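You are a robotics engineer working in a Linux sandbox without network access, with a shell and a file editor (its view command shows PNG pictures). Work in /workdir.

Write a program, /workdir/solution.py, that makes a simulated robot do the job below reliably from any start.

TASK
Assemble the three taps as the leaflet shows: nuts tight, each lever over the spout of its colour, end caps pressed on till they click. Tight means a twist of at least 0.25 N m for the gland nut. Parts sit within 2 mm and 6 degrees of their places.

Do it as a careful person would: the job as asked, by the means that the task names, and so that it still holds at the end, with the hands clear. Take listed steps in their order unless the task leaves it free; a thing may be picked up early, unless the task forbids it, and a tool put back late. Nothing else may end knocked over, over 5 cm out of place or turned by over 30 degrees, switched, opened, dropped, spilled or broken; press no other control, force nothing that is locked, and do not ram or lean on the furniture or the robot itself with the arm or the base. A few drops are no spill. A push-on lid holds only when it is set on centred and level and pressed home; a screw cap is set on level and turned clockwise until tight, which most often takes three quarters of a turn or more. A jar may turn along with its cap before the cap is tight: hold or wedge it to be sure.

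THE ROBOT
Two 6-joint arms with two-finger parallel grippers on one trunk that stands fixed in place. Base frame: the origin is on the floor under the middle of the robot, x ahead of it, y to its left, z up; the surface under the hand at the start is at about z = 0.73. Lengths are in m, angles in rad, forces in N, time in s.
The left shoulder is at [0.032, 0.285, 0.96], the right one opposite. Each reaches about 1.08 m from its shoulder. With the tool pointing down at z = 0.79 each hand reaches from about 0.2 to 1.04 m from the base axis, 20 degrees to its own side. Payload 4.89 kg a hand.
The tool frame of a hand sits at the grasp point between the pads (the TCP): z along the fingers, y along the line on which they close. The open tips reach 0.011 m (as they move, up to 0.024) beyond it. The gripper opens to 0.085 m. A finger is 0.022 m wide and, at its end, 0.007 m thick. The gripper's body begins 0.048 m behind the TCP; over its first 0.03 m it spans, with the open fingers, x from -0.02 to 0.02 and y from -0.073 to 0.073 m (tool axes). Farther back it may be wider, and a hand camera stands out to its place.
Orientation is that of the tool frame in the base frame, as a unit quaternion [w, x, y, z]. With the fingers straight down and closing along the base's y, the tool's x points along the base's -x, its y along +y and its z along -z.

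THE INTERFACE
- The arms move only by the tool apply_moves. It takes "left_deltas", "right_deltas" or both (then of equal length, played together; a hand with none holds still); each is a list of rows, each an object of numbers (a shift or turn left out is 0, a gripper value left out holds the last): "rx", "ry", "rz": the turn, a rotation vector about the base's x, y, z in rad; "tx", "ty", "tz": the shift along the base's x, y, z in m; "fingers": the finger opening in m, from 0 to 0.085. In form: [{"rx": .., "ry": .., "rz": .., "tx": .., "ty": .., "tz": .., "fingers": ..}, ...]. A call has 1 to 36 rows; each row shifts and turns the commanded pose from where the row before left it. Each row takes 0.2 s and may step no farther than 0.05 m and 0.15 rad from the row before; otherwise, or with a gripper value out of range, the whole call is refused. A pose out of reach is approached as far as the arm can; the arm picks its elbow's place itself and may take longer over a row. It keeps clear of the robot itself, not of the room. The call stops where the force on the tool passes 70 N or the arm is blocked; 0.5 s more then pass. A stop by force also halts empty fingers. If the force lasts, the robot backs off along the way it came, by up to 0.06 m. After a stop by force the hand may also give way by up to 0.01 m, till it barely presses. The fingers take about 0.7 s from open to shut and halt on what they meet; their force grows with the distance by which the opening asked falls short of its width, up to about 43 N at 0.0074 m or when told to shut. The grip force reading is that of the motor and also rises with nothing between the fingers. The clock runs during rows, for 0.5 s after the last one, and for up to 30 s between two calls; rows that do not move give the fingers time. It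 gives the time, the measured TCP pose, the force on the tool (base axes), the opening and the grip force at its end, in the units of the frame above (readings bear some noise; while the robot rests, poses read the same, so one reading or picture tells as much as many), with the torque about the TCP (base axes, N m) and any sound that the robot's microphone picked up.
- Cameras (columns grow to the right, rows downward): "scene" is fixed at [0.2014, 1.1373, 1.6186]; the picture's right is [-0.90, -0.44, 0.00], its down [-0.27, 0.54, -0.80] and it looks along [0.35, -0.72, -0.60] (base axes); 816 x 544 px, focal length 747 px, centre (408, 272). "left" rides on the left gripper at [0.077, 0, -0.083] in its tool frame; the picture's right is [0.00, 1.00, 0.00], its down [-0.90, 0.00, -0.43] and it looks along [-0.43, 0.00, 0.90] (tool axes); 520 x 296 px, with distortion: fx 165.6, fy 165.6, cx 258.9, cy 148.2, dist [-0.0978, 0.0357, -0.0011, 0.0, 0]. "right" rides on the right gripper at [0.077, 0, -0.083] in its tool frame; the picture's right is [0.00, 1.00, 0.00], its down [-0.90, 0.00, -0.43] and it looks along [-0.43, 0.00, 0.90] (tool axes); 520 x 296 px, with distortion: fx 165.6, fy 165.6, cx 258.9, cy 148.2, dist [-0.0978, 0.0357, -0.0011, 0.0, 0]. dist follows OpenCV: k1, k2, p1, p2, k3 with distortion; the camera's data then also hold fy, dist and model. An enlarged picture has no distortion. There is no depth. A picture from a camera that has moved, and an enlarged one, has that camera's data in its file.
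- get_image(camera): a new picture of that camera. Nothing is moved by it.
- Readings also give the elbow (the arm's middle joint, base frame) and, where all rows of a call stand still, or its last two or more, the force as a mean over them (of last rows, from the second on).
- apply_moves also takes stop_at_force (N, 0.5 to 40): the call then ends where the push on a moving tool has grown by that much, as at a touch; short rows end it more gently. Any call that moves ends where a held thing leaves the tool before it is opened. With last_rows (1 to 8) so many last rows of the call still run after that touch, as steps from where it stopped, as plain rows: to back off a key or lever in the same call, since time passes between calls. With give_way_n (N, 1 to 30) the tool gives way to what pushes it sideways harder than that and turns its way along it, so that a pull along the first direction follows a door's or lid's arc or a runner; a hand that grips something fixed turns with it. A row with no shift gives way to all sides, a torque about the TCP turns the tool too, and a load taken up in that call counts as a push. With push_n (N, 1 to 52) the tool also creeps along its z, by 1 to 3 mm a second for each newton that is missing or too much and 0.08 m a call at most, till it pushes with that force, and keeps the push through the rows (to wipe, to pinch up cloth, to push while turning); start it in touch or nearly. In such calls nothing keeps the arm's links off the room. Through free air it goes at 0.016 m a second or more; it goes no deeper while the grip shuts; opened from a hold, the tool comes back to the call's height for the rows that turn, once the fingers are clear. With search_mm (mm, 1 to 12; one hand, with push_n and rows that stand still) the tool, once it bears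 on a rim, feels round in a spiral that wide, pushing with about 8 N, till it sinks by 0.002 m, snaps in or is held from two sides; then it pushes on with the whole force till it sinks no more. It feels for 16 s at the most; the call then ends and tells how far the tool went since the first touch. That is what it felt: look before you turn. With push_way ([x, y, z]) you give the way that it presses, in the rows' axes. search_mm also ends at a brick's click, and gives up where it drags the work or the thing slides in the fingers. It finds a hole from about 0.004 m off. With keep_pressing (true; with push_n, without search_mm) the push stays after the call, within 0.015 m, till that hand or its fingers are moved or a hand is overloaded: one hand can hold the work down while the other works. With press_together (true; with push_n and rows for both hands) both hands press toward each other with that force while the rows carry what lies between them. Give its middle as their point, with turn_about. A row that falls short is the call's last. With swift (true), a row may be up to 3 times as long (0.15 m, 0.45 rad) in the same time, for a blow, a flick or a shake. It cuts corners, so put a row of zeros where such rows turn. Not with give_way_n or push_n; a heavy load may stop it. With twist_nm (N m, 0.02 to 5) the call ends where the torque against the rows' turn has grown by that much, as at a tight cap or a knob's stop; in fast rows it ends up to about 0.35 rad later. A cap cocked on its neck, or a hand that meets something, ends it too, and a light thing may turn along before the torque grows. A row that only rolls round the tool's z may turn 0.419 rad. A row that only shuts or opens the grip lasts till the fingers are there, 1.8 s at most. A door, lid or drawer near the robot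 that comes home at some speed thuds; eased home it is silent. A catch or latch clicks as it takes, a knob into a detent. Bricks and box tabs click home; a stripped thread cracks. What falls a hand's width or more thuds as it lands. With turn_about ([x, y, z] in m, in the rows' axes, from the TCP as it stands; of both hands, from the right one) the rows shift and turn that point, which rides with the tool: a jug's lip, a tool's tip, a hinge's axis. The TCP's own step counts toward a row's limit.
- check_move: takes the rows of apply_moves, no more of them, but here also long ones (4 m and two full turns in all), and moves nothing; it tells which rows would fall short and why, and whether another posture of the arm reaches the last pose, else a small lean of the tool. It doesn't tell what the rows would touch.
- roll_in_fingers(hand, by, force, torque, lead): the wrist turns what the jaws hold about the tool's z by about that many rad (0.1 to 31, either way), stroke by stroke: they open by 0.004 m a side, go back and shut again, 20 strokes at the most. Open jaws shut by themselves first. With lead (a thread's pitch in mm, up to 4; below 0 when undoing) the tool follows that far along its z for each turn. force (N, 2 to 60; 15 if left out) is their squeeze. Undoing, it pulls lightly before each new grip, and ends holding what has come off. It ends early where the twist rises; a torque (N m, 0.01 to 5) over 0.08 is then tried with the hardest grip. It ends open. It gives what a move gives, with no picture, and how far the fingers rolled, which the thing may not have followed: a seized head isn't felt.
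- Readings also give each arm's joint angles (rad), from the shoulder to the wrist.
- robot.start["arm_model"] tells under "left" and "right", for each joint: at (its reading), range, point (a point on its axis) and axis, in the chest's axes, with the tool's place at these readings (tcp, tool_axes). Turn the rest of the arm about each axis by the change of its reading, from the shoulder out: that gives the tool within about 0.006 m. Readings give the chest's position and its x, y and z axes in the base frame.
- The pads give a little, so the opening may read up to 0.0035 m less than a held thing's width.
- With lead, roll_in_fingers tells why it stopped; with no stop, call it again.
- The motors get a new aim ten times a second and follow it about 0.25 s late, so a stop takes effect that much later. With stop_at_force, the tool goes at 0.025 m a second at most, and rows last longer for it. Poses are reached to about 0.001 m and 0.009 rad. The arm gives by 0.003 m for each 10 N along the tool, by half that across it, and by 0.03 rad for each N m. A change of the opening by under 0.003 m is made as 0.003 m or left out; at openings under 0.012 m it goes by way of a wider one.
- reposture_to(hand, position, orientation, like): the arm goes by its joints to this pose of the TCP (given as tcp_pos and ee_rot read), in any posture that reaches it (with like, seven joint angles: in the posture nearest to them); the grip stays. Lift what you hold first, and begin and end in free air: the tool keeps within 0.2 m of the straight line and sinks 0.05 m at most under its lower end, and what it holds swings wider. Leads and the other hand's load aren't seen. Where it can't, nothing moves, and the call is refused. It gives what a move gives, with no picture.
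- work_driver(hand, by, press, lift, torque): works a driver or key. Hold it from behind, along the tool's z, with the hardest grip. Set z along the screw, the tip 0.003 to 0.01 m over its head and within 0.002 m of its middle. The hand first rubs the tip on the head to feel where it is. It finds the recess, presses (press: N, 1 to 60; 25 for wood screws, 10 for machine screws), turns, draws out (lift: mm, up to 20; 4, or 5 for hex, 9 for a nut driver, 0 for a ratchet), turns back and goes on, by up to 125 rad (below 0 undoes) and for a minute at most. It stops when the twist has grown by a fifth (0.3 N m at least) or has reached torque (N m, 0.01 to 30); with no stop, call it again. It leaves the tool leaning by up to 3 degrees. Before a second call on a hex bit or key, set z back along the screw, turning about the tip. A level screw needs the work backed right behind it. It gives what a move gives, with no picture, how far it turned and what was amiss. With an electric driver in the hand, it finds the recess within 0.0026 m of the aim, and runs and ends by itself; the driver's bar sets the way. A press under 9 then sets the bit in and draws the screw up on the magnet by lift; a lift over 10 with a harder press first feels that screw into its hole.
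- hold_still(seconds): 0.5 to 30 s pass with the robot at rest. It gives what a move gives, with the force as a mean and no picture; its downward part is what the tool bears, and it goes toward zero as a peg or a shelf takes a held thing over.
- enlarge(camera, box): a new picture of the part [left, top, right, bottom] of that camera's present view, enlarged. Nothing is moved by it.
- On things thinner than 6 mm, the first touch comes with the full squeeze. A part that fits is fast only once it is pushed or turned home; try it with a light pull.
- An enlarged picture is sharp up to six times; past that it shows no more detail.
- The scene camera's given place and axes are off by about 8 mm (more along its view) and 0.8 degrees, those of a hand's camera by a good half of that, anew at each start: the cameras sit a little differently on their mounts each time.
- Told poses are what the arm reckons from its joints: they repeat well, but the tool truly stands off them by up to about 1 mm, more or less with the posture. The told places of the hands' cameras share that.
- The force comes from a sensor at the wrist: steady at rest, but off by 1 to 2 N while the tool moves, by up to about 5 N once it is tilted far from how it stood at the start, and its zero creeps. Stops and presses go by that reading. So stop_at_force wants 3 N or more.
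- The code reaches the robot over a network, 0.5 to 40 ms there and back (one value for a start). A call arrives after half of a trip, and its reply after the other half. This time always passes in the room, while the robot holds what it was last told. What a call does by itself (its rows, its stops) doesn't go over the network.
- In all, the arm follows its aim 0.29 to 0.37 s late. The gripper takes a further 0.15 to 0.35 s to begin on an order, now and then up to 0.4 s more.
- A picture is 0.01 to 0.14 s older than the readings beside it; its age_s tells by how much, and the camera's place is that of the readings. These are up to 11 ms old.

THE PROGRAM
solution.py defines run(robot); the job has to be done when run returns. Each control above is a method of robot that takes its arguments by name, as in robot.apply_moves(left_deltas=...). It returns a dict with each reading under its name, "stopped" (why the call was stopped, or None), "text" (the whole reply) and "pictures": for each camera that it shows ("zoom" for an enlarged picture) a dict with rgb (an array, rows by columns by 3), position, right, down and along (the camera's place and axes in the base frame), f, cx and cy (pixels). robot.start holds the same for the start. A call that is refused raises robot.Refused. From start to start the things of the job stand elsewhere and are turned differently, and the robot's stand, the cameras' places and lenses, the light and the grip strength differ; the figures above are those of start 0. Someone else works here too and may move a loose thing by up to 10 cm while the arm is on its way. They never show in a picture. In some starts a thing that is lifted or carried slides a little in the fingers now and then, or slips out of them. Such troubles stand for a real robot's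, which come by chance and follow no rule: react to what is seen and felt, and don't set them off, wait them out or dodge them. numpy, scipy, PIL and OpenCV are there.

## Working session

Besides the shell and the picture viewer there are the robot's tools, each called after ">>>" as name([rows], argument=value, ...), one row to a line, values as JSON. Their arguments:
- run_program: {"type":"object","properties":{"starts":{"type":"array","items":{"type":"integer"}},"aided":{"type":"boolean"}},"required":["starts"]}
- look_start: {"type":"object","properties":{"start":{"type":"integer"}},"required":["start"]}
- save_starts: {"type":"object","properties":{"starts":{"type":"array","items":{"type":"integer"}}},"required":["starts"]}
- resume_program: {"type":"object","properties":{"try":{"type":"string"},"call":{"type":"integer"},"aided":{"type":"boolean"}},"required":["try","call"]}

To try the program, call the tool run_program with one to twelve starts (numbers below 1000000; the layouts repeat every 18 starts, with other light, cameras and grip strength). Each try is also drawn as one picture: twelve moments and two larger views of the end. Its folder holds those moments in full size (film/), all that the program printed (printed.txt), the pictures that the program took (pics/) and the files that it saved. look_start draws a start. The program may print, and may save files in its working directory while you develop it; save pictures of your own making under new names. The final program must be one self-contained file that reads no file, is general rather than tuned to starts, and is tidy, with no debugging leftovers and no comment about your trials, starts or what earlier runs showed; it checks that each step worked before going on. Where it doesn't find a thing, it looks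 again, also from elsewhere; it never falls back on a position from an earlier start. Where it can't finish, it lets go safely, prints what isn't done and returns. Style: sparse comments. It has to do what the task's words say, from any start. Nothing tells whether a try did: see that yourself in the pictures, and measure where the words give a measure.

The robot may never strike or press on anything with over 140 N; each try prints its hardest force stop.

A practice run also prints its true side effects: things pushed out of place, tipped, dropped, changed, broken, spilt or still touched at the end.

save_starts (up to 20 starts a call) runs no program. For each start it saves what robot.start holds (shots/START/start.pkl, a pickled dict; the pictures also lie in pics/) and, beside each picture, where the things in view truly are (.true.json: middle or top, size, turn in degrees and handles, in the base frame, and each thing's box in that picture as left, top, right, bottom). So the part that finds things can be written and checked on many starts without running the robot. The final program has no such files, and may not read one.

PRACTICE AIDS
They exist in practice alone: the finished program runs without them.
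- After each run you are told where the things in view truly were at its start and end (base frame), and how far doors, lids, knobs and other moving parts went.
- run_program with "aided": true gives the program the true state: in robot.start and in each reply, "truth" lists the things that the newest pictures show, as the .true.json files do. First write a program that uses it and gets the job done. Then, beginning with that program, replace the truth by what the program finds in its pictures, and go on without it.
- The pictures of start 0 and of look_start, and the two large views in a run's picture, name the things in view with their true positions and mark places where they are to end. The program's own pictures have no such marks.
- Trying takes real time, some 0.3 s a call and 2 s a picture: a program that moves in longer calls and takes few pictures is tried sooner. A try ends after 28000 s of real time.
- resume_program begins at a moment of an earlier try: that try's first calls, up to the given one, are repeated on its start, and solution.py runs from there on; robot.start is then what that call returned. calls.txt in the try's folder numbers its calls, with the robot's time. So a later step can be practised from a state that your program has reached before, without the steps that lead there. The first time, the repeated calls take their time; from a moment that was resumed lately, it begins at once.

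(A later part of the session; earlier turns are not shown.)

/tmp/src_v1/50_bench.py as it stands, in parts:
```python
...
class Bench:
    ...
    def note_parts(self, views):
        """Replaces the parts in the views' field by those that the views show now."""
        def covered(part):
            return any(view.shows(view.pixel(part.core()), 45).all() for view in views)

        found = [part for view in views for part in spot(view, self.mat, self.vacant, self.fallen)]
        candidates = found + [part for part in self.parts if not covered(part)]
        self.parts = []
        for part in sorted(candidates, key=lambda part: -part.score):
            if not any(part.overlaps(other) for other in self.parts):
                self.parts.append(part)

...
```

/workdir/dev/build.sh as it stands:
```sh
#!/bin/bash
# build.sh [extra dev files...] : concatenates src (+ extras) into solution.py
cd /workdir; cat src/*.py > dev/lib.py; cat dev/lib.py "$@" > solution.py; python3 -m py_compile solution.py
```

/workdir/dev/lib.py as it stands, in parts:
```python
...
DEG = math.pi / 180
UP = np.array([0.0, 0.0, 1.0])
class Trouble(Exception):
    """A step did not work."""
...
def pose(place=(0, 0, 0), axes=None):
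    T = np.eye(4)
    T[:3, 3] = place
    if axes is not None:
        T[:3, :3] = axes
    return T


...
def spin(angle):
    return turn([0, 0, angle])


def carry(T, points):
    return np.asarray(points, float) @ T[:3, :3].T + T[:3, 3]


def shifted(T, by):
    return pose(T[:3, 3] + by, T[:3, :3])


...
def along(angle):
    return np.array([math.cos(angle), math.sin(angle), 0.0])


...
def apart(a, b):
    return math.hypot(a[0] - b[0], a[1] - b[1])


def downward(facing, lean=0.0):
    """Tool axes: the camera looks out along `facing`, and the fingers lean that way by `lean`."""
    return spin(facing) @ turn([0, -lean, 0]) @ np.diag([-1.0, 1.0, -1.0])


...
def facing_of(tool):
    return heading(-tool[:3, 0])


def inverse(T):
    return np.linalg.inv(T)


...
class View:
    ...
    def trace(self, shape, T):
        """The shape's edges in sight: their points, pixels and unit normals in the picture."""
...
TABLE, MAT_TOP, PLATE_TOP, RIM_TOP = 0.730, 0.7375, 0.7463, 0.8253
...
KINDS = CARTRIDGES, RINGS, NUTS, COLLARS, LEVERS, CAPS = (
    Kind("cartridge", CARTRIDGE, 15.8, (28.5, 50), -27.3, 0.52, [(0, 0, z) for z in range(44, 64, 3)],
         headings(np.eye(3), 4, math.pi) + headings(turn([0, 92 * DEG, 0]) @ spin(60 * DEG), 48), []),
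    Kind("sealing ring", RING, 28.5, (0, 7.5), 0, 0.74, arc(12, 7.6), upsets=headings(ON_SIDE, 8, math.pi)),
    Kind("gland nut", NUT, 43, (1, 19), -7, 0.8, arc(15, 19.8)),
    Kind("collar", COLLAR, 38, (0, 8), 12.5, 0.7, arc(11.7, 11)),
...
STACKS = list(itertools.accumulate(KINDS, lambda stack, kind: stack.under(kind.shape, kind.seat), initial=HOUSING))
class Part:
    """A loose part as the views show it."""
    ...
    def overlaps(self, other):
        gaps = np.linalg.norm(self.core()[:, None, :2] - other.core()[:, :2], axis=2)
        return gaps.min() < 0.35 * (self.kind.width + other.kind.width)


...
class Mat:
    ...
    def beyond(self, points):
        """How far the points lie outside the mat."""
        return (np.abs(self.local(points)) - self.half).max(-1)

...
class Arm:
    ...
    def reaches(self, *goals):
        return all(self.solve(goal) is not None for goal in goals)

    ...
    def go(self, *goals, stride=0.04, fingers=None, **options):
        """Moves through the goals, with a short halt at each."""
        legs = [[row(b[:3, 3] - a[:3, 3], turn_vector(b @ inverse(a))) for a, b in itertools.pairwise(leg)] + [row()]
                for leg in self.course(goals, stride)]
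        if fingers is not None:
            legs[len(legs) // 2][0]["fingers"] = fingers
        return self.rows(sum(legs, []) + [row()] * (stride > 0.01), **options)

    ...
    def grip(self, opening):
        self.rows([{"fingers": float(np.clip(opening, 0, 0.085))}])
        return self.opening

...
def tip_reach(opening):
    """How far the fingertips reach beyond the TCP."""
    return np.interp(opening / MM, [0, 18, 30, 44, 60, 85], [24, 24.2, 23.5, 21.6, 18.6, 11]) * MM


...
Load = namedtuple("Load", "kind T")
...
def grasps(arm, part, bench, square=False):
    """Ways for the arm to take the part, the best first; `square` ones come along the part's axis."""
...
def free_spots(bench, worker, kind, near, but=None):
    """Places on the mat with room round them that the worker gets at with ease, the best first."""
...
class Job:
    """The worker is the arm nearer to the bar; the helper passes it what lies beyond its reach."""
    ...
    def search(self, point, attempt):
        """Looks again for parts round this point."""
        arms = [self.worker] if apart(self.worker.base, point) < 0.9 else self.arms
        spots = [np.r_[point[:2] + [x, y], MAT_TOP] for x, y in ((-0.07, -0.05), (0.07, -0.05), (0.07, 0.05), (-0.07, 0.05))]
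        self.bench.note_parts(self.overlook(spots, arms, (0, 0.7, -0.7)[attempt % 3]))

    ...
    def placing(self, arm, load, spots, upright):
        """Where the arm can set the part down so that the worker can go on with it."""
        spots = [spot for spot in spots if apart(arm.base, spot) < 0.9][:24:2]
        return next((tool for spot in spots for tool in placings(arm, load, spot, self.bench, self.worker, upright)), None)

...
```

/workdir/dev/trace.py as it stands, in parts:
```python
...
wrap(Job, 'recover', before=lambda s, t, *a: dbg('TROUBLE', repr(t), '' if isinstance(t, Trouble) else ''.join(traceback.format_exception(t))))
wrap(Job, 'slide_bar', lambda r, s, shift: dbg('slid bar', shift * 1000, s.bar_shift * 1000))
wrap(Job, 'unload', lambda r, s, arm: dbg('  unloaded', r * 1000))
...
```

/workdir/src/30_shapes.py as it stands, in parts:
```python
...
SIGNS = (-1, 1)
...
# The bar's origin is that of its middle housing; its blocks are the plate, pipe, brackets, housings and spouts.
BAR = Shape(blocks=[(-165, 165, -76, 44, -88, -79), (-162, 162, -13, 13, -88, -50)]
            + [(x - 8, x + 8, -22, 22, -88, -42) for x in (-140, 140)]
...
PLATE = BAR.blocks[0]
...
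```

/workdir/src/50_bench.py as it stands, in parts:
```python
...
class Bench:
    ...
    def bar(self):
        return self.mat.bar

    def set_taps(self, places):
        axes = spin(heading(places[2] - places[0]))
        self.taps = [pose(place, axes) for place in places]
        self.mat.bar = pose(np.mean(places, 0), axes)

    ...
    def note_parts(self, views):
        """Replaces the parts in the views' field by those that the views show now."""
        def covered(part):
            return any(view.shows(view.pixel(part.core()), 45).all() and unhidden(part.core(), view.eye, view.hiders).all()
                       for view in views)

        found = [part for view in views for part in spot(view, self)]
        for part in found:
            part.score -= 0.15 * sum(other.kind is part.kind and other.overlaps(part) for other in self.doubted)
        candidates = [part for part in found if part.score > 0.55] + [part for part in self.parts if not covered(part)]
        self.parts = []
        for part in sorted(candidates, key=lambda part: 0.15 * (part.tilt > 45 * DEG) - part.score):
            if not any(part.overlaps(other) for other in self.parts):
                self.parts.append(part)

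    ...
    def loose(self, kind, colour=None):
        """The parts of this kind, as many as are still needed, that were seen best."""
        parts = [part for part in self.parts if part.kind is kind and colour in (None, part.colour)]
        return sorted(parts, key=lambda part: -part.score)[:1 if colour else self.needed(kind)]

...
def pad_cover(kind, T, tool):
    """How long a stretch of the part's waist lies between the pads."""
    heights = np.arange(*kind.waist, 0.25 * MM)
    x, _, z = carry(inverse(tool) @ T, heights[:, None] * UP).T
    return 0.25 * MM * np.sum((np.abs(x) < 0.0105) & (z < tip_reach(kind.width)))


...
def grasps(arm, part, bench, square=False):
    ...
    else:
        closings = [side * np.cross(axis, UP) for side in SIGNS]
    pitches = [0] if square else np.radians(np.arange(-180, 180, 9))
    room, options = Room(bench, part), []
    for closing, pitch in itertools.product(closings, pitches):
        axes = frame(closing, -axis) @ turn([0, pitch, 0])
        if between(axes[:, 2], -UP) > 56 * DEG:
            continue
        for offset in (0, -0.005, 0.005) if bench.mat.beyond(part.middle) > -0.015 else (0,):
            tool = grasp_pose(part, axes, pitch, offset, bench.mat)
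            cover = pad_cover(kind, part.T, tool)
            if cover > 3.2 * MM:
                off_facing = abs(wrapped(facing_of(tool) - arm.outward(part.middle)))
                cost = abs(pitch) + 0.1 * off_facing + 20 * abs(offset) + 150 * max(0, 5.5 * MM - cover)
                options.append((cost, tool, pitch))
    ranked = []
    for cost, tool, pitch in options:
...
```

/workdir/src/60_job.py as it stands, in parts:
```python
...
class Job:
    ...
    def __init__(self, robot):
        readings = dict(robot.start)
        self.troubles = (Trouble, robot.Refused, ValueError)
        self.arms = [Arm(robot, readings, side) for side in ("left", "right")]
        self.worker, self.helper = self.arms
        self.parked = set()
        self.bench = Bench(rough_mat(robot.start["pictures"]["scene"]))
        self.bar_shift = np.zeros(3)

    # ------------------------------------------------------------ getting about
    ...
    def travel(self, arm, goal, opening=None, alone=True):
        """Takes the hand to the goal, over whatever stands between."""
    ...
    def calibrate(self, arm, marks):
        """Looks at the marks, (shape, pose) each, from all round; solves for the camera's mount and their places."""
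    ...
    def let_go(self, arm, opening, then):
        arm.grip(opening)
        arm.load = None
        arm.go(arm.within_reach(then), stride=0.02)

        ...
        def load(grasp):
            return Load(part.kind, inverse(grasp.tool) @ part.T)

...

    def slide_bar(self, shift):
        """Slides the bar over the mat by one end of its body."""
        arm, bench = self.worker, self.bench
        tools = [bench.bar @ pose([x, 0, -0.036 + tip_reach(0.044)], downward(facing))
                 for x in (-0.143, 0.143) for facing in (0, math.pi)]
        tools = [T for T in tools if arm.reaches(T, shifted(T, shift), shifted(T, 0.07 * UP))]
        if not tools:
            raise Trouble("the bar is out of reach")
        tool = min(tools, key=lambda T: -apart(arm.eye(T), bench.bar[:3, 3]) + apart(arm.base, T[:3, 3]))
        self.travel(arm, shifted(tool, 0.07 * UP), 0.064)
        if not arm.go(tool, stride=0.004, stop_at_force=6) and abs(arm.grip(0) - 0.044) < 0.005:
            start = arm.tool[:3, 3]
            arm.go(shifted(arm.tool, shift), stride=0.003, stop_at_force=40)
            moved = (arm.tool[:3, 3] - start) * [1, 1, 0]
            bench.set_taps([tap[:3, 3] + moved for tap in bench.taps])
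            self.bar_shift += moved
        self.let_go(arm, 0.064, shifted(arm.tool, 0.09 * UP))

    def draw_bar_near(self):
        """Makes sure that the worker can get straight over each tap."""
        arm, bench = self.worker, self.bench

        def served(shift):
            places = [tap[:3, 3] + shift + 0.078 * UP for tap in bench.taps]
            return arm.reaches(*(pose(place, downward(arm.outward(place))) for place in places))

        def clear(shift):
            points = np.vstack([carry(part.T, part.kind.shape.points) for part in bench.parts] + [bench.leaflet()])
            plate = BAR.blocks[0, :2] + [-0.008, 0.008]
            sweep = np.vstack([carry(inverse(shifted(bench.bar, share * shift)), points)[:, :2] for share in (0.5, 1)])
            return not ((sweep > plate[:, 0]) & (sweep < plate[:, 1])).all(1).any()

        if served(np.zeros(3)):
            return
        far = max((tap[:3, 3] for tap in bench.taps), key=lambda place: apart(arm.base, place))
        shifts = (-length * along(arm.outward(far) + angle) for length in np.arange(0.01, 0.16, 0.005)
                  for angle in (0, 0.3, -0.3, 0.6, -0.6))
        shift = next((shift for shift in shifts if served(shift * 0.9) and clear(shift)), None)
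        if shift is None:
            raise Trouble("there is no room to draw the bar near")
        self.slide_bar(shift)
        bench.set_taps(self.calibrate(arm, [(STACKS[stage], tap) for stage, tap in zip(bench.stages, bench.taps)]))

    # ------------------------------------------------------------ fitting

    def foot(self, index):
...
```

View /tmp/m.png

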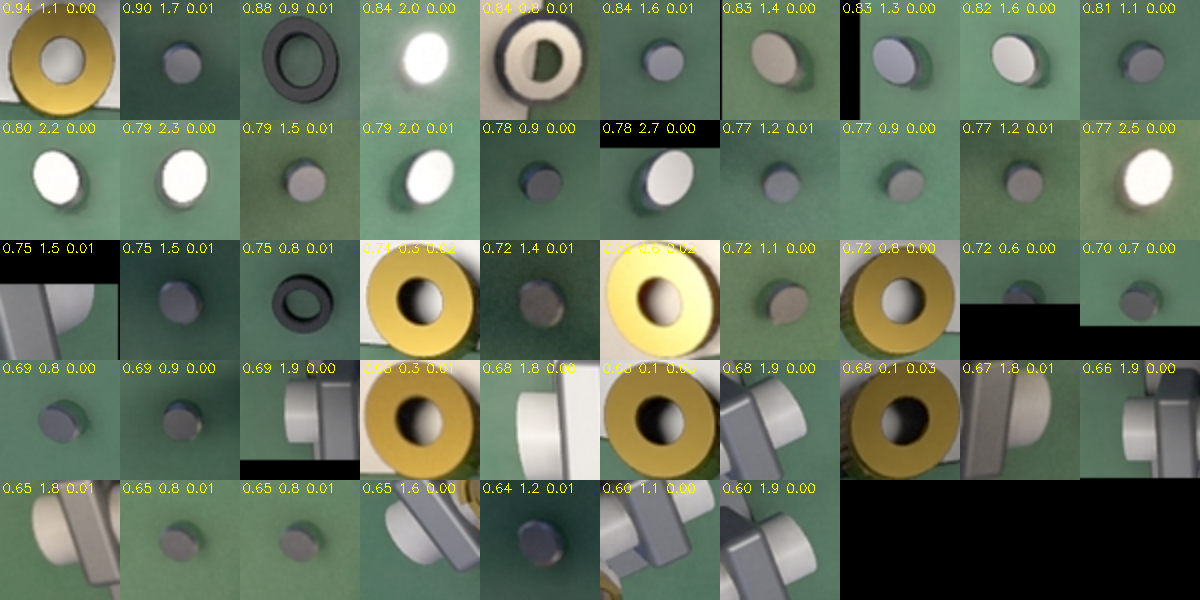

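```bash
cd /workdir && python3 - <<'E'
def sub(f, a, b):
    s=open(f).read(); assert s.count(a)==1, (f,a,s.count(a)); open(f,'w').write(s.replace(a,b))
sub('src/30_shapes.py','(-162, 162, -13, 13, -88, -50)','(-172, 172, -14, 14, -88, -50)')
f='src/50_bench.py'
sub(f,'''        for part in sorted(candidates, key=lambda part: 0.15 * (part.tilt > 45 * DEG) - part.score):''','''        for part in sorted(candidates, key=lambda part: -part.score):''')
sub(f,'''        for part in found:
            part.score -= 0.15 * sum(other.kind is part.kind and other.overlaps(part) for other in self.doubted)
''','''        for part in found:
            part.score -= 0.15 * sum(other.kind is part.kind and other.overlaps(part) for other in self.doubted)
            if part.kind is CARTRIDGES and part.tilt < 45 * DEG and part.score > 0.8:
                part.score += 0.15  # seen aslant, a standing one also passes for a lying one
''')
f='src/60_job.py'
s=open(f).read()
a=s.index('    def slide_bar'); b=s.index('    def draw_bar_near')
s=s[:a]+'''    def slide_bar(self, shift):
        """Slides the bar over the mat by one of its empty housings."""
        arm, bench = self.worker, self.bench
        tools = [bench.taps[index] @ pose((tip_reach(0.038) - 0.032) * UP, downward(side * math.pi / 2))
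                 for index in (1, 0, 2) for side in SIGNS if bench.stages[index] == 0]
        tool = next((T for T in tools if arm.reaches(T, shifted(T, shift), shifted(T, 0.06 * UP))), None)
        if tool is None:
            raise Trouble("the bar cannot be taken hold of")
        self.travel(arm, shifted(tool, 0.06 * UP), 0.058)
        if not arm.go(tool, stride=0.004, stop_at_force=6) and abs(arm.grip(0) - 0.038) < 0.005:
            start = arm.tool[:3, 3]
            arm.go(shifted(arm.tool, shift), stride=0.003, stop_at_force=40)
            bench.set_taps([tap[:3, 3] + (arm.tool[:3, 3] - start) * [1, 1, 0] for tap in bench.taps])
        self.let_go(arm, 0.058, shifted(arm.tool, 0.07 * UP))

'''+s[b:]
s=s.replace('''        self.bar_shift = np.zeros(3)
''','')
a=s.index('        def clear(shift):'); b=s.index('        if served(np.zeros(3)):')
s=s[:a]+'''        def clear(shift):
            points = np.vstack([carry(part.T, kind.shape.points) for kind in KINDS for part in bench.loose(kind)])
            points = carry(inverse(shifted(bench.bar, shift)), points)[:, :2]
            return not ((points > PLATE[:2, 0] - 0.006) & (points < PLATE[:2, 1] + 0.006)).all(1).any()

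'''+s[b:]
s=s.replace('''        shift = next((shift for shift in shifts if served(shift * 0.9) and clear(shift)), None)
        if shift is None:
            raise Trouble("there is no room to draw the bar near")
        self.slide_bar(shift)
        bench.set_taps(self.calibrate(arm, [(STACKS[stage], tap) for stage, tap in zip(bench.stages, bench.taps)]))
''','''        shift = next((shift for shift in shifts if served(shift * 0.9) and clear(shift)), None)
        if shift is None:
            raise Trouble("there is no room to draw the bar near")
        self.slide_bar(shift)
        bench.set_taps(self.calibrate(arm, [(STACKS[stage], tap) for stage, tap in zip(bench.stages, bench.taps)]))
        if not served(np.zeros(3)):
            raise Trouble("the bar is still too far off")
''')
open(f,'w').write(s)
sub('dev/trace.py',"shift * 1000, s.bar_shift * 1000)","shift * 1000, s.bench.bar[:3, 3] * 1000)")
E
dev/build.sh dev/trace.py; cat > /tmp/a.py <<'E'
import sys; sys.path.insert(0,'/workdir/dev')
from surv import *
class R: pass
r=R(); r.start=pickle.load(open('shots/6/start.pkl','rb'))
arm=Arm(r,dict(r.start),'left')
for z in (0.85,0.875,0.885,0.9,0.903,0.92):
    print(z,max(d for d in np.arange(.85,1,.002) if arm.reaches(pose(np.r_[arm.base[:2],z]+d*along(-.35),downward(-.35)))))
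print(arm.base, arm.limits)
E
python3 /tmp/a.py
```

```text
0.85 0.908
0.875 0.904
0.885 0.902
0.9 0.898
0.903 0.898
0.92 0.894
[0.06 0.42 0.96] [[-2.89  2.89]
 [-1.58  1.87]
 [ 0.26  2.78]
 [-1.07  4.68]
 [-2.89  2.89]
 [-2.97  2.97]]
```

>>> run_program(starts=[114])

```text
start 114: the program ran to its end; ended at 1827 s after 842 calls; force stops 0; side effects: none; picture: runs/013_start114/film.png
truly, at the start (base frame, m): tap bar middle [0.849, 0.084, 0.782], turned -3.0 degrees; tap cartridge middle [0.823, 0.355, 0.774], turned -17.0 degrees; sealing ring middle [0.978, 0.402, 0.742], turned -148.0 degrees; chrome collar middle [0.937, -0.021, 0.743], turned -91.0 degrees; white lever middle [0.796, -0.116, 0.745], turned -125.0 degrees; tap cartridge middle [1.007, 0.578, 0.774], turned 88.0 degrees; sealing ring middle [0.861, 0.632, 0.742], turned -145.0 degrees; chrome collar middle [0.873, -0.088, 0.743], turned -100.0 degrees; orange lever middle [0.918, -0.229, 0.745], turned -4.0 degrees; tap cartridge middle [0.918, 0.533, 0.774], turned 27.0 degrees; sealing ring middle [0.866, 0.546, 0.742], turned 76.0 degrees; chrome collar middle [1.014, -0.081, 0.743], turned -111.0 degrees; blue lever middle [0.904, 0.215, 0.745], turned 170.0 degrees; gland nut middle [0.766, 0.287, 0.748], turned 65.0 degrees; end cap middle [0.688, 0.198, 0.743], turned 173.0 degrees; gland nut middle [0.713, 0.476, 0.748], turned -48.0 degrees
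truly, at the end (base frame, m): tap bar middle [0.807, 0.099, 0.782], turned 0.0 degrees; tap cartridge middle [0.712, 0.114, 0.836], turned -2.0 degrees; sealing ring middle [0.902, 0.114, 0.83], turned 178.0 degrees; chrome collar middle [0.936, -0.021, 0.743], turned -91.0 degrees; white lever middle [0.711, 0.095, 0.857], turned -3.0 degrees; tap cartridge middle [0.902, 0.114, 0.836], turned -1.0 degrees; sealing ring middle [0.807, 0.114, 0.83], turned 168.0 degrees; chrome collar middle [0.711, 0.114, 0.843], turned -63.0 degrees; orange lever middle [0.806, 0.095, 0.857], turned -2.0 degrees; tap cartridge middle [0.807, 0.114, 0.836], turned -2.0 degrees; sealing ring middle [0.712, 0.114, 0.83], turned 25.0 degrees; chrome collar middle [0.807, 0.114, 0.843], turned -132.0 degrees; blue lever middle [0.904, 0.215, 0.745], turned 170.0 degrees; gland nut middle [0.902, 0.114, 0.828], turned -6.0 degrees; end cap middle [0.712, 0.114, 0.87], turned 156.0 degrees; gland nut middle [0.712, 0.114, 0.828], turned -131.0 degrees
Tap 3: the collar cannot be taken where it lies.
Not done on tap 3: collar, lever, end cap.
```

```bash
cd /workdir; cat > dev/brief.py <<'E'
import sys,re,glob
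# brief.py RUN [pattern]: the notable lines of each start
pat=sys.argv[2] if len(sys.argv)>2 else r'TROUBLE|FAIL|SEARCH|SURVEY [1-9]|unloaded|FINISH|slid bar|set down|perched|Traceback|Error|left the|thud|crack'
for d in sorted(glob.glob(f'/workdir/runs/{sys.argv[1]}*/trace.txt')):
    print('==',d.split('/')[-2]); cur=''
    for l in open(d):
        if 'MOUNT' in l: cur=' '.join(l.split('real')[0].split()[2:])
        if re.search(pat,l): print(' '.join(l.split())[:190],'<'+cur+'>')
E
python3 dev/brief.py 013 | head -50; sed -n '/MOUNT/,$p' runs/013_start114/trace.txt | head -8 | cut -c1-200;  grep -A14 "MOUNT sealing ring 0" runs/013_start114/trace.txt | cut -c1-200
```

```text
== 013_start114
186 slid bar [-46.9 17.2 -0. ] [806.4 115.9 826.2] <cartridge 0>
316 move z 801.5 F [0.9 0.5 0.6] o 0.0 g 30 ['stopped in row 9 (left hand): the held thing left the tool; the commanded pose is now the measured one'] <cartridge 2>
316 TROUBLE Trouble('the left arm was stopped: stopped in row 9 (left hand): the held thing left the tool; the commanded pose is now the measured one') <cartridge 2>
319 unloaded [878.8 458.7 856.9] <cartridge 2>
319 SEARCH [878.8 458.7 856.9] 0 <cartridge 2>
366 set down left cartridge [839.8 408. 749.2] tilt90 yaw-62 s1.00 w0.36 sh1.24 <cartridge 2>
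396 set down left cartridge [839.6 408.9 773.9] tilt0 yaw101 s1.00 w0.41 sh0.56 <cartridge 2>
413 move z 870.9 F [-0.7 0.5 0.1] o 0.0 g 30 ['heard: thud', 'stopped in row 5 (left hand): the held thing left the tool; the commanded pose is now the measured one'] <cartridge 2>
413 TROUBLE Trouble('the left arm was stopped: stopped in row 5 (left hand): the held thing left the tool; the commanded pose is now the measured one') <cartridge 2>
416 unloaded [833.5 406.8 925.4] <cartridge 2>
416 SEARCH [833.5 406.8 925.4] 1 <cartridge 2>
585 set down left sealing ring [819. 408.8 741.2] tilt0 yaw-0 s1.00 w-0.08 sh0.34 <sealing ring 2>
632 move z 872.6 F [-0.5 0.4 0.2] o 13.2 g 2 ['stopped in row 5 (left hand): the held thing left the tool; the commanded pose is now the measured one'] <gland nut 0>
632 TROUBLE Trouble('the left arm was stopped: stopped in row 5 (left hand): the held thing left the tool; the commanded pose is now the measured one') <gland nut 0>
642 unloaded [719.4 469.6 782.3] <gland nut 0>
642 SEARCH [719.4 469.6 782.3] 0 <gland nut 0>
1098 set down right collar [ 708.1 -108.7 743. ] tilt0 yaw26 s1.00 w-0.16 sh3.50 <collar 0>
1178 set down right collar [ 713.3 -112.9 743. ] tilt0 yaw146 s1.00 w-0.13 sh1.47 <collar 1>
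1223 TROUBLE Missing('the collar cannot be taken where it lies', array([ 0.9, -0. , 0.7])) <collar 2>
1223 SEARCH [936.5 -18.5 742.6] 0 <collar 2>
1246 TROUBLE Missing('the collar cannot be taken where it lies', array([ 0.9, -0. , 0.7])) <collar 2>
1246 SEARCH [935.6 -19.7 742.5] 1 <collar 2>
1278 TROUBLE Missing('the collar cannot be taken where it lies', array([ 0.9, -0. , 0.7])) <collar 2>
1291 seated FAIL 1 off [-0.8 0.5 -3.3] rot [-0.2 0.1 -0. ] s0.31 <collar 2>
1291 SEARCH [935.5 -19.4 742.6] 2 <collar 2>
1313 TROUBLE Missing('the collar cannot be taken where it lies', array([ 0.9, -0. , 0.7])) <collar 2>
1313 SURVEY 3 <collar 2>
1382 TROUBLE Missing('the collar cannot be taken where it lies', array([0.7, 0.1, 0.8])) <collar 2>
1382 SEARCH [718.4 81.5 765.4] 4 <collar 2>
1423 TROUBLE Missing('the collar cannot be taken where it lies', array([0.7, 0.1, 0.8])) <collar 2>
1423 SEARCH [719. 76.5 766.6] 5 <collar 2>
1445 TROUBLE Missing('the collar cannot be taken where it lies', array([0.7, 0.1, 0.8])) <collar 2>
1445 SEARCH [719. 76.5 766.6] 6 <collar 2>
1467 TROUBLE Missing('the collar cannot be taken where it lies', array([0.7, 0.1, 0.8])) <collar 2>
1467 SURVEY 7 <collar 2>
1534 TROUBLE Missing('the collar cannot be taken where it lies', array([0.7, 0.1, 0.8])) <collar 2>
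1534 SEARCH [719. 76.5 766.6] 8 <collar 2>
1621 set down right lever [ 707. -110. 744.] tilt0 yaw-64 s1.00 w-0.10 sh1.82 <lever 0>
1701 set down right lever [ 705.4 -109.5 744. ] tilt0 yaw-64 s1.00 w0.41 sh1.90 <lever 1>
1823 FINISH [6, 6, 3] real 1865 cpu 451 <end cap 1>
   130 MOUNT cartridge 0  real 172 cpu 88
   176     {'stop_at_force': 6} tcp [847.8 100.9 815.7] F [-0.4  0.2  0.4] o 58.4 g 0 
   178     {'fingers': 0.0} tcp [849.3 100.9 816.2] F [2.8 1.2 1. ] o 38.0 g 36 
   183     {'stop_at_force': 40} tcp [807.1 116.7 816. ] F [20.1 -5.8  0.1] o 38.0 g 37 
   184     {'fingers': 0.058} tcp [807.2 116.6 816.1] F [0.  0.1 0.2] o 58.4 g 0 
   186 slid bar [-46.9  17.2  -0. ] [806.4 115.9 826.2]
   215 calibrated left [ 1.2 -3.9  2.7 -1.5 -7.3 -2.3] [711.3 115.1 825.8 806.3 115.  825.7 901.5 114.9 825.6]
   223   measured cartridge [822.  355.6 773.3] tilt0 yaw163 s1.32 w0.43 sh0.63 [0.65, 0.71] moved 1.3 
   484 MOUNT sealing ring 0  real 486 cpu 144
   491   measured sealing ring [864.3 546.7 742.4] tilt0 yaw-0 s0.94 w-0.04 sh0.44 [0.72, 0.67] moved 1.4 
   491   pick left facing 15 pitch 0 open 42 cost 0.01
   495     {'stop_at_force': 5} tcp [864.7 547.3 763.2] F [0.4 0.4 0.6] o 41.6 g 0 
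   496     {'fingers': 0.025} tcp [864.7 547.3 763.5] F [0.3 0.  1.9] o 25.6 g 4 
   498     {'stop_at_force': 12} z 749.8 F [-0.3  0.   0.4] o 25.6 g 4 
   499   held [ 1.   0.7 24.6] d [ 0.6  0.7 -0.6] tilt 0.2 score 0.64
   506   tap True off [-0.1 -0.4  0.1] rot [ 0.  -0.   0.3] score 0.74
   506   held [ 1.4  0.6 24.2] d [ 0.3 -0.  -0.4] tilt 0.5 score 0.66
   512     {'stop_at_force': 5.0} foot [ 0.2 -0.1 24.1] F [0.  0.4 0.5] o 28.0 g 11 ['stopped in row 12 (left hand): touch']
   513     {'push_n': 8} foot [-0.   0.1 17.1] F [-0.1  0.3  1.1] o 28.0 g 11 
   515     {'push_n': 8} foot [ 0.2 -0.2  7.2] F [-0.1  0.3  1.2] o 28.0 g 10 
   517     {'push_n': 8} foot [ 0.3 -0.1  1.8] F [-1.6  0.9  7.1] o 28.0 g 11 
   518     {'push_n': 8} foot [0.6 0.2 1.3] F [-1.9  1.5  7.8] o 28.0 g 11 
   520     {'fingers': 0.0415} foot [0.5 0.3 1.5] F [0.4 0.3 0.7] o 41.6 g 0 
```

```bash
cd /workdir && awk '$1>=1040 && $1<=1250' runs/013_start114/trace.txt | grep -v "stop_at_force\|fingers'\|push_n\|held\|tap True" | cut -c1-150 | head -60
```

```text
  1059     {'by': 25, 'force': 25, 'torque': 0.4, 'lead': 2} tcp [902.7 114.1 844.6] F [0.  0.6 1. ] o 62.0 g 0 ['fingers rolled: 1.833', 'strokes: 3'
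  1062   seated 1 off [-0.4  0.3 -0.3] rot [0.9 1.  0. ] s0.95
  1062 MOUNT collar 0  real 1095 cpu 171
  1076   measured collar [872.7 -86.1 743.5] tilt0 yaw0 s1.03 w-0.21 sh1.59 [0.74, 0.7] moved 0.8 
  1076   pick right facing 15 pitch 0 open 51 cost 0.01
  1098   set down right collar [ 708.1 -108.7  743. ] tilt0 yaw26 s1.00 w-0.16 sh3.50
  1113   measured collar [ 707.8 -108.8  743.3] tilt0 yaw25 s1.10 w-0.12 sh1.41 [0.83, 0.72] moved 0.4 
  1113   pick left facing -45 pitch 0 open 51 cost 0.01
  1139   seated 1 off [-0.4 -0.  -0.4] rot [-0.1 -0.3  0. ] s1.22
  1139 MOUNT collar 1  real 1153 cpu 179
  1155   measured collar [1013.5  -79.9  742.1] tilt22 yaw2 s1.04 w-0.15 sh0.56 [0.72, 0.73] moved 1.0 
  1155   pick right facing 179 pitch 54 open 51 cost 1.32
  1178   set down right collar [ 713.3 -112.9  743. ] tilt0 yaw146 s1.00 w-0.13 sh1.47
  1194   measured collar [ 712.9 -111.2  743.5] tilt0 yaw146 s1.11 w-0.12 sh1.48 [0.82, 0.74] moved 1.8 
  1194   pick left facing -45 pitch 0 open 51 cost 0.01
  1223   seated 1 off [-0.4 -0.3 -0.3] rot [-0.1 -0.2 -0. ] s1.23
  1223 MOUNT collar 2  real 1217 cpu 186
  1223 TROUBLE Missing('the collar cannot be taken where it lies', array([ 0.9, -0. ,  0.7])) 
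  1223 SEARCH [936.5 -18.5 742.6] 0
  1246 parts: 8 mat [839.8 197.9] [349.8 919. ] leaflet [-140.  330.]
  1246      collar [935.6 -19.7 742.5] tilt0 yaw0 s1.10 w-0.18 sh1.56
  1246      lever [ 795.1 -114.7  743.7] tilt0 yaw-124 s1.11 w0.03 sh1.98
  1246      lever [902.8 216.  743.4] tilt0 yaw171 s1.11 w-0.36 sh1.45
  1246      lever [ 917.6 -226.9  743.2] tilt0 yaw-4 s1.06 w0.52 sh2.19
  1246      lever [1038.7  -94.   741.3] tilt9 yaw-104 s0.67 w0.01 sh0.28
  1246      end cap [733.8 -31.8 742.6] tilt0 yaw-0 s0.93 w0.00 sh2.61
  1246      end cap [687.  199.4 742.6] tilt0 yaw0 s0.88 w0.05 sh2.56
  1246      end cap [ 741.2 -234.1  742.6] tilt0 yaw0 s0.88 w-0.00 sh2.95
  1246 MOUNT collar 2  real 1240 cpu 198
  1246 TROUBLE Missing('the collar cannot be taken where it lies', array([ 0.9, -0. ,  0.7])) 
  1246 SEARCH [935.6 -19.7 742.5] 1
```

```bash
cd /workdir && cat >> dev/surv.py <<'E'
E
cat > dev/fake.py <<'E'
import sys; sys.path.insert(0,'/workdir/dev')
from util import *
class R:
    Refused=KeyError
def mkpart(kind,T,colour=0):
    p=Part.__new__(Part); p.kind=kind; p.T=T; p.score=1; p.warmth=colour; return p
def mkjob(layout,taps,mat,span):
    r=R(); r.start=pickle.load(open(f'/workdir/shots/{layout}/start.pkl','rb'))
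    j=Job(r); b=j.bench
    b.mat.T=pose([*mat,MAT_TOP]); b.mat.half=np.array([.175,.4595]); b.leaflet_span=span
    b.set_taps(np.array(taps)); return j
E
cat > /tmp/a.py <<'E'
import sys; sys.path.insert(0,'/workdir/dev')
from fake import *
j=mkjob(6,[[.7113,.1151,.8258],[.8063,.115,.8257],[.9015,.1149,.8256]],(.8398,.1979),(-.14,.33))
b=j.bench; b.stages=[4,4,3]
p=mkpart(COLLARS,pose([.9356,-.0197,.7370])); b.parts=[p]
for arm in j.arms:
    g=list(itertools.islice(grasps(arm,p,b),30)); print(arm.side,len(g),[(round(facing_of(x.tool)/DEG),round(x.pitch/DEG),round(x.cost,2)) for x in g[:30]])
    sp=free_spots(b,j.worker,COLLARS,p.middle,p); print(sp[:24:2,:2].T)
    for x in g[:5]: print(j.placing(arm,Load(COLLARS,inverse(x.tool)@p.T),sp,True) is not None)
E
python3 /tmp/a.py
```

```text
left 0 []
[[ 0.73  0.75  0.71  0.73  0.75  0.73  0.71  0.79  0.77  0.83  0.71  0.77]
 [-0.07  0.27 -0.09  0.27  0.29 -0.05  0.27  0.29  0.31  0.27  0.29  0.33]]
right 0 []
[[ 0.73  0.75  0.71  0.73  0.75  0.73  0.71  0.79  0.77  0.83  0.71  0.77]
 [-0.07  0.27 -0.09  0.27  0.29 -0.05  0.27  0.29  0.31  0.27  0.29  0.33]]
```

```bash
cd /workdir && python3 - <<'E'
def sub(f, a, b):
    s=open(f).read(); assert s.count(a)==1, (f,a,s.count(a)); open(f,'w').write(s.replace(a,b))
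sub('src/50_bench.py','for offset in (0, -0.005, 0.005) if bench.mat.beyond(part.middle) > -0.015 else (0,):','for offset in (0, -0.005, 0.005, -0.0075, 0.0075) if pitch or bench.mat.beyond(part.middle) > -0.015 else (0,):')
E
dev/build.sh dev/trace.py
cat > /tmp/a.py <<'E'
import sys; sys.path.insert(0,'/workdir/dev')
from fake import *
j=mkjob(6,[[.7113,.1151,.8258],[.8063,.115,.8257],[.9015,.1149,.8256]],(.8398,.1979),(-.14,.33))
b=j.bench; b.stages=[4,4,3]
arm=j.arms[1]
for kind in (COLLARS,RINGS,CAPS,LEVERS):
  for x,y in ((.9,-.02),(.9356,-.0197),(.96,-.02),(.99,-.02),(.99,-.2)):
    p=mkpart(kind,pose([x,y,.7375],spin(.4))); b.parts=[p]
    t=time.time(); g=list(itertools.islice(grasps(arm,p,b),30)); print(kind.name,'%.3f'%apart(arm.base,p.middle),len(g),[(round(facing_of(x.tool)/DEG),round(x.pitch/DEG),round(x.cost,2),round(1000*(inverse(x.tool)@p.T@np.r_[0,0,.004,1])[0],1),pad_cover(kind,p.T,x.tool)*1000) for x in g[:3]],'%.1fs'%(time.time()-t))
E
python3 /tmp/a.py
```

```text
collar 0.930 30 [(30, -9, 0.24, 0.0, 5.0), (30, -9, 0.27, 5.0, 5.75), (45, -9, 0.27, -0.0, 5.0)] 2.3s
collar 0.963 30 [(45, -18, 0.5, 7.5, 5.75), (60, -18, 0.53, 7.5, 5.75), (-15, -18, 0.53, 7.5, 5.75)] 4.2s
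collar 0.985 30 [(30, -18, 0.5, 7.5, 5.75), (30, -18, 0.56, 5.0, 4.75), (45, -18, 0.56, 5.0, 4.75)] 6.3s
collar 1.012 30 [(30, -27, 0.67, 7.5, 5.25), (15, -27, 0.67, 7.5, 5.25), (45, -27, 0.7, 7.5, 5.25)] 6.9s
collar 0.956 30 [(15, -9, 0.24, 0.0, 5.0), (0, -9, 0.26, 0.0, 5.0), (30, -9, 0.26, 0.0, 5.0)] 3.5s
sealing ring 0.930 30 [(30, -9, 0.3, 5.0, 5.25), (45, -9, 0.33, 5.0, 5.25), (30, -9, 0.33, 7.5, 5.5)] 1.7s
sealing ring 0.963 30 [(45, -18, 0.54, 7.4, 5.25), (60, -18, 0.56, 7.4, 5.25), (-15, -18, 0.57, 7.4, 5.25)] 3.0s
sealing ring 0.985 30 [(30, -18, 0.53, 7.4, 5.25), (45, -18, 0.54, 7.4, 5.25), (30, -18, 0.63, 4.9, 4.25)] 3.4s
sealing ring 1.012 29 [(30, -27, 0.75, 7.4, 4.75), (15, -27, 0.75, 7.4, 4.75), (45, -27, 0.77, 7.4, 4.75)] 3.8s
sealing ring 0.956 30 [(15, -9, 0.35, -0.0, 4.25), (0, -9, 0.37, -0.0, 4.25), (30, -9, 0.37, -0.0, 4.25)] 1.9s
end cap 0.930 30 [(30, -9, 0.17, 0.1, 6.0), (45, -9, 0.19, 0.1, 6.0), (60, -9, 0.22, 0.1, 6.0)] 1.5s
end cap 0.963 30 [(45, -18, 0.45, 5.2, 5.75), (45, -9, 0.46, -7.4, 4.75), (60, -18, 0.48, 5.2, 5.75)] 2.9s
end cap 0.985 30 [(30, -18, 0.44, 5.2, 5.75), (45, -18, 0.45, 5.2, 5.75), (0, -18, 0.46, 5.2, 5.75)] 3.7s
end cap 1.012 30 [(30, -27, 0.63, 7.7, 6.500000000000001), (15, -27, 0.64, 7.7, 6.500000000000001), (30, -27, 0.66, 5.2, 5.0)] 4.4s
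end cap 0.956 30 [(15, -9, 0.16, 0.1, 6.0), (0, -9, 0.18, 0.1, 6.0), (30, -9, 0.19, 0.1, 6.0)] 2.0s
lever 0.930 0 [] 0.5s
lever 0.962 0 [] 0.5s
lever 0.985 0 [] 0.5s
lever 1.013 0 [] 0.5s
lever 0.959 0 [] 0.6s
```

```bash
cd /workdir && awk '$1>=1313 && $1<=1424' runs/013_start114/trace.txt | cut -c1-150 | head -40;  awk '$1>=316 && $1<=484' runs/013_start114/trace.txt | grep -v "^ *[0-9]*      [sgle]\|collar" | cut -c1-170 | head -70
```

```text
  1313 parts: 9 mat [839.8 197.9] [349.8 919. ] leaflet [-140.  330.]
  1313      collar [935.7 -19.3 742.4] tilt0 yaw0 s1.07 w-0.18 sh2.02
  1313      collar [873.3 106.2 765.5] tilt90 yaw-90 s0.89 w-0.08 sh0.53
  1313      collar [790.8  80.4 765.5] tilt90 yaw0 s0.64 w0.05 sh1.13
  1313      lever [902.8 216.  743.4] tilt0 yaw171 s1.11 w-0.36 sh1.45
  1313      lever [ 794.7 -115.   743.2] tilt1 yaw-124 s1.11 w0.03 sh1.91
  1313      lever [ 916.6 -227.5  743.5] tilt0 yaw-4 s1.09 w0.58 sh2.20
  1313      end cap [687.  199.4 742.6] tilt0 yaw0 s0.88 w0.05 sh2.56
  1313      end cap [ 741.2 -234.1  742.6] tilt0 yaw0 s0.88 w-0.00 sh2.95
  1313      end cap [733.4 -32.5 742.6] tilt0 yaw-0 s0.83 w0.05 sh2.17
  1313 MOUNT collar 2  real 1300 cpu 225
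  1313 TROUBLE Missing('the collar cannot be taken where it lies', array([ 0.9, -0. ,  0.7])) 
  1313 SURVEY 3
  1382 parts: 35 mat [838.7 198.1] [350.6 920.2] leaflet [-120.  350.]
  1382      collar [718.4  81.5 765.4] tilt91 yaw179 s1.26 w0.05 sh0.42
  1382      collar [649.9  81.6 750. ] tilt100 yaw-1 s1.12 w0.04 sh1.06
  1382      collar [872.6 127.7 765.6] tilt90 yaw91 s1.07 w0.02 sh0.72
  1382      collar [936.2 -20.5 740.9] tilt1 yaw180 s1.05 w-0.17 sh1.33
  1382      collar [648.6 -93.3 750.3] tilt104 yaw179 s0.99 w0.03 sh1.13
  1382      collar [614.  381.7 749.4] tilt91 yaw1 s0.97 w0.04 sh0.64
  1382      collar [650.8  21.6 750.3] tilt104 yaw179 s0.95 w0.04 sh1.31
  1382      collar [649.5 -55.7 749.7] tilt104 yaw179 s0.94 w0.03 sh1.15
  1382      collar [661.3 541.9 747.8] tilt104 yaw-1 s0.88 w0.04 sh1.15
  1382      collar [ 645.6 -228.9  750.8] tilt104 yaw179 s0.88 w-0.01 sh1.11
  1382      collar [701.9 148.2 765. ] tilt94 yaw-90 s0.86 w0.06 sh0.82
  1382      collar [736.4 776.6 749. ] tilt90 yaw22 s0.86 w0.04 sh0.86
  1382      collar [ 646.7 -191.5  749.7] tilt104 yaw179 s0.85 w0.02 sh1.39
  1382      collar [743.5 714.2 748.5] tilt89 yaw23 s0.83 w0.05 sh1.13
  1382      collar [ 680.8 -268.5  750.3] tilt104 yaw-91 s0.83 w0.03 sh1.05
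  1382      collar [585.3 569.9 749.3] tilt91 yaw23 s0.81 w0.03 sh0.78
  1382      collar [739.6 149.8 764.2] tilt90 yaw90 s0.81 w0.01 sh1.13
  1382      collar [718.6  53.  767.6] tilt90 yaw-1 s0.80 w0.03 sh0.66
  1382      collar [580.1 522.7 749.4] tilt89 yaw-68 s0.80 w0.05 sh1.03
  1382      collar [577.9 738.4 748.8] tilt90 yaw92 s0.78 w0.04 sh0.82
  1382      collar [803.1 138.8 764.8] tilt91 yaw-45 s0.78 w0.03 sh0.80
  1382      collar [935.1 154.4 765.1] tilt89 yaw-90 s0.75 w-0.03 sh1.34
  1382      collar [642.   50.5 750.3] tilt77 yaw179 s0.73 w0.02 sh0.69
  1382      collar [743.6 808.  749.3] tilt87 yaw-157 s0.73 w-0.03 sh0.78
  1382      collar [608.4 119.5 749.2] tilt91 yaw-134 s0.73 w0.05 sh1.12
  1382      collar [ 649.2 -331.9  750.4] tilt76 yaw-180 s0.69 w-0.00 sh0.82
   316     move z 801.5 F [0.9 0.5 0.6] o 0.0 g 30 ['stopped in row 9 (left hand): the held thing left the tool; the commanded pose is now the measured one']
   316 TROUBLE Trouble('the left arm was stopped: stopped in row 9 (left hand): the held thing left the tool; the commanded pose is now the measured one') 
   317     {'fingers': 0.0288} z 801.6 F [0.7 0.8 0.2] o 28.8 g 0 
   319   unloaded [878.8 458.7 856.9]
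   319 SEARCH [878.8 458.7 856.9] 0
   326 parts: 16 mat [839.8 197.9] [349.8 919. ] leaflet [-140.  330.]
   326      cartridge [974.4 516.8 746. ] tilt92 yaw108 s0.90 w0.25 sh1.54
   326 MOUNT cartridge 2  real 342 cpu 113
   344   measured cartridge [973.5 515.  749.3] tilt90 yaw107 s1.11 w0.30 sh1.27 [0.59, 0.57] moved 1.7 
   344   pick left facing 17 pitch -99 open 29 cost 1.75
   349     {'stop_at_force': 5} tcp [972.5 514.5 773.5] F [0.3 0.5 0.8] o 28.8 g 0 
   350     {'fingers': 0.0} tcp [972.8 514.6 774. ] F [0.6 0.7 1.1] o 15.6 g 37 
   352     {'stop_at_force': 12} z 761.0 F [ 0.7  1.1 -0.9] o 15.6 g 37 
   353   held [38.9  0.6 18.9] d [-0.2  0.6  0.1] tilt 99.5 score 0.47
   360   held [38.8  0.5 18. ] d [-0.2 -0.1 -0.9] tilt 100.5 score 0.48
   363     {'stop_at_force': 4} z 749.2 F [-1.1 -0.1  1.6] o 15.6 g 37 ['stopped in row 5 (left hand): touch']
   365     {'fingers': 0.0288} z 749.2 F [-1.   0.3  0.9] o 28.8 g 0 
   366   set down left cartridge [839.8 408.  749.2] tilt90 yaw-62 s1.00 w0.36 sh1.24
   372   measured cartridge [839.6 409.8 748.8] tilt89 yaw-62 s1.20 w0.40 sh0.91 [0.64, 0.61] moved 1.9 
   372   pick left facing -152 pitch -36 open 29 cost 0.89
   378     {'stop_at_force': 5} tcp [821.8 400.3 761.6] F [ 2.5  0.9 -1.4] o 28.8 g 0 
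   379     {'fingers': 0.0} tcp [821.8 400.2 761.6] F [ 2.7  0.  -1.3] o 16.0 g 37 
   380     {'stop_at_force': 12} z 759.9 F [ 2.4  0.3 -2.1] o 16.0 g 37 
   382   held [25.8  1.2 53.5] d [2.  1.2 0.4] tilt 40.2 score 0.61
   389   held [24.7  1.4 54.9] d [-1.1  0.2  1.5] tilt 39.6 score 0.60
   392     {'stop_at_force': 4} z 736.7 F [1.7 0.4 0.1] o 15.6 g 37 ['stopped in row 6 (left hand): touch']
   394     {'fingers': 0.0288} z 736.7 F [ 1.6  0.5 -0.9] o 28.8 g 0 
   396   set down left cartridge [839.6 408.9 773.9] tilt0 yaw101 s1.00 w0.41 sh0.56
   399   measured cartridge [834.3 409.6 773.1] tilt0 yaw102 s1.35 w0.44 sh1.02 [0.71, 0.7] moved 5.4 
   399   pick left facing -0 pitch 0 open 29 cost 0.00
   406     {'stop_at_force': 5} tcp [834.6 408.9 790.9] F [-0.1  0.1  1.2] o 28.8 g 0 
   407     {'fingers': 0.0} tcp [834.6 408.8 791. ] F [-0.3  0.1  1.3] o 15.6 g 37 
   408     {'stop_at_force': 12} z 749.0 F [-0.5  0.6 -0.4] o 15.6 g 37 
   410   held [-0.8  0.5 54.5] d [-1.3  0.5  0.2] tilt 0.2 score 0.60
   413     move z 870.9 F [-0.7  0.5  0.1] o 0.0 g 30 ['heard: thud', 'stopped in row 5 (left hand): the held thing left the tool; the commanded pose is now the measured 
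   413 TROUBLE Trouble('the left arm was stopped: stopped in row 5 (left hand): the held thing left the tool; the commanded pose is now the measured one') 
   414     {'fingers': 0.0288} z 871.0 F [0.  0.5 0.1] o 28.8 g 0 
   416   unloaded [833.5 406.8 925.4]
   416 SEARCH [833.5 406.8 925.4] 1
   423 parts: 16 mat [839.8 197.9] [349.8 919. ] leaflet [-140.  330.]
   423      cartridge [832.7 410.9 773.3] tilt0 yaw102 s1.35 w0.26 sh1.68
   423 MOUNT cartridge 2  real 441 cpu 141
   450   measured cartridge [833.3 410.4 773.2] tilt0 yaw101 s1.31 w0.45 sh0.70 [0.69, 0.68] moved 0.9 
   450   pick left facing -0 pitch 0 open 29 cost 0.00
   456     {'stop_at_force': 5} tcp [833.6 410.6 790.9] F [0.1 0.3 0.7] o 28.4 g 0 
   458     {'fingers': 0.0} tcp [833.6 410.6 791. ] F [0.1 0.  0.7] o 15.6 g 37 
   459     {'stop_at_force': 12} z 748.6 F [ 0.   0.1 -0.7] o 15.6 g 36 
   461   held [-0.5  0.4 54.4] d [-0.9  0.4  0.2] tilt 0.4 score 0.60
   467   tap True off [-0.4  0.1  0. ] rot [-0.  0.  0.] score 0.80
   467   held [-0.4  0.4 54.3] d [ 0.   0.1 -0.1] tilt 0.3 score 0.68
   472     {'stop_at_force': 5.0} foot [ 1.  -0.8 -3.3] F [0.5 0.1 0.2] o 15.6 g 37 ['stopped in row 6 (left hand): touch']
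   474     {'push_n': 8} foot [ 1.2 -1.3 -7.5] F [ 2.5 -1.9  0.2] o 15.6 g 37 
   475     {'push_n': 8} foot [  1.   -1.2 -15.3] F [ 1.4 -2.3  1.4] o 15.6 g 36 
   477     {'push_n': 8} foot [  1.   -1.1 -22.8] F [ 1.6 -1.9  1.3] o 15.6 g 37 
   478     {'push_n': 8} foot [  1.1  -1.2 -26.9] F [ 1.2 -1.8  4.5] o 15.6 g 37 
   480     {'push_n': 8} foot [  1.1  -1.2 -26.9] F [ 0.7 -1.8  6.7] o 15.6 g 37 
   482     {'fingers': 0.0288} foot [  1.1  -1.2 -26.8] F [-0.2  0.4  0.5] o 28.8 g 0 
   484   seated 1 off [-0.2 -0.1  1.2] rot [-0.3 -0.1  0.1] s1.16
   484 MOUNT sealing ring 0  real 486 cpu 144
```

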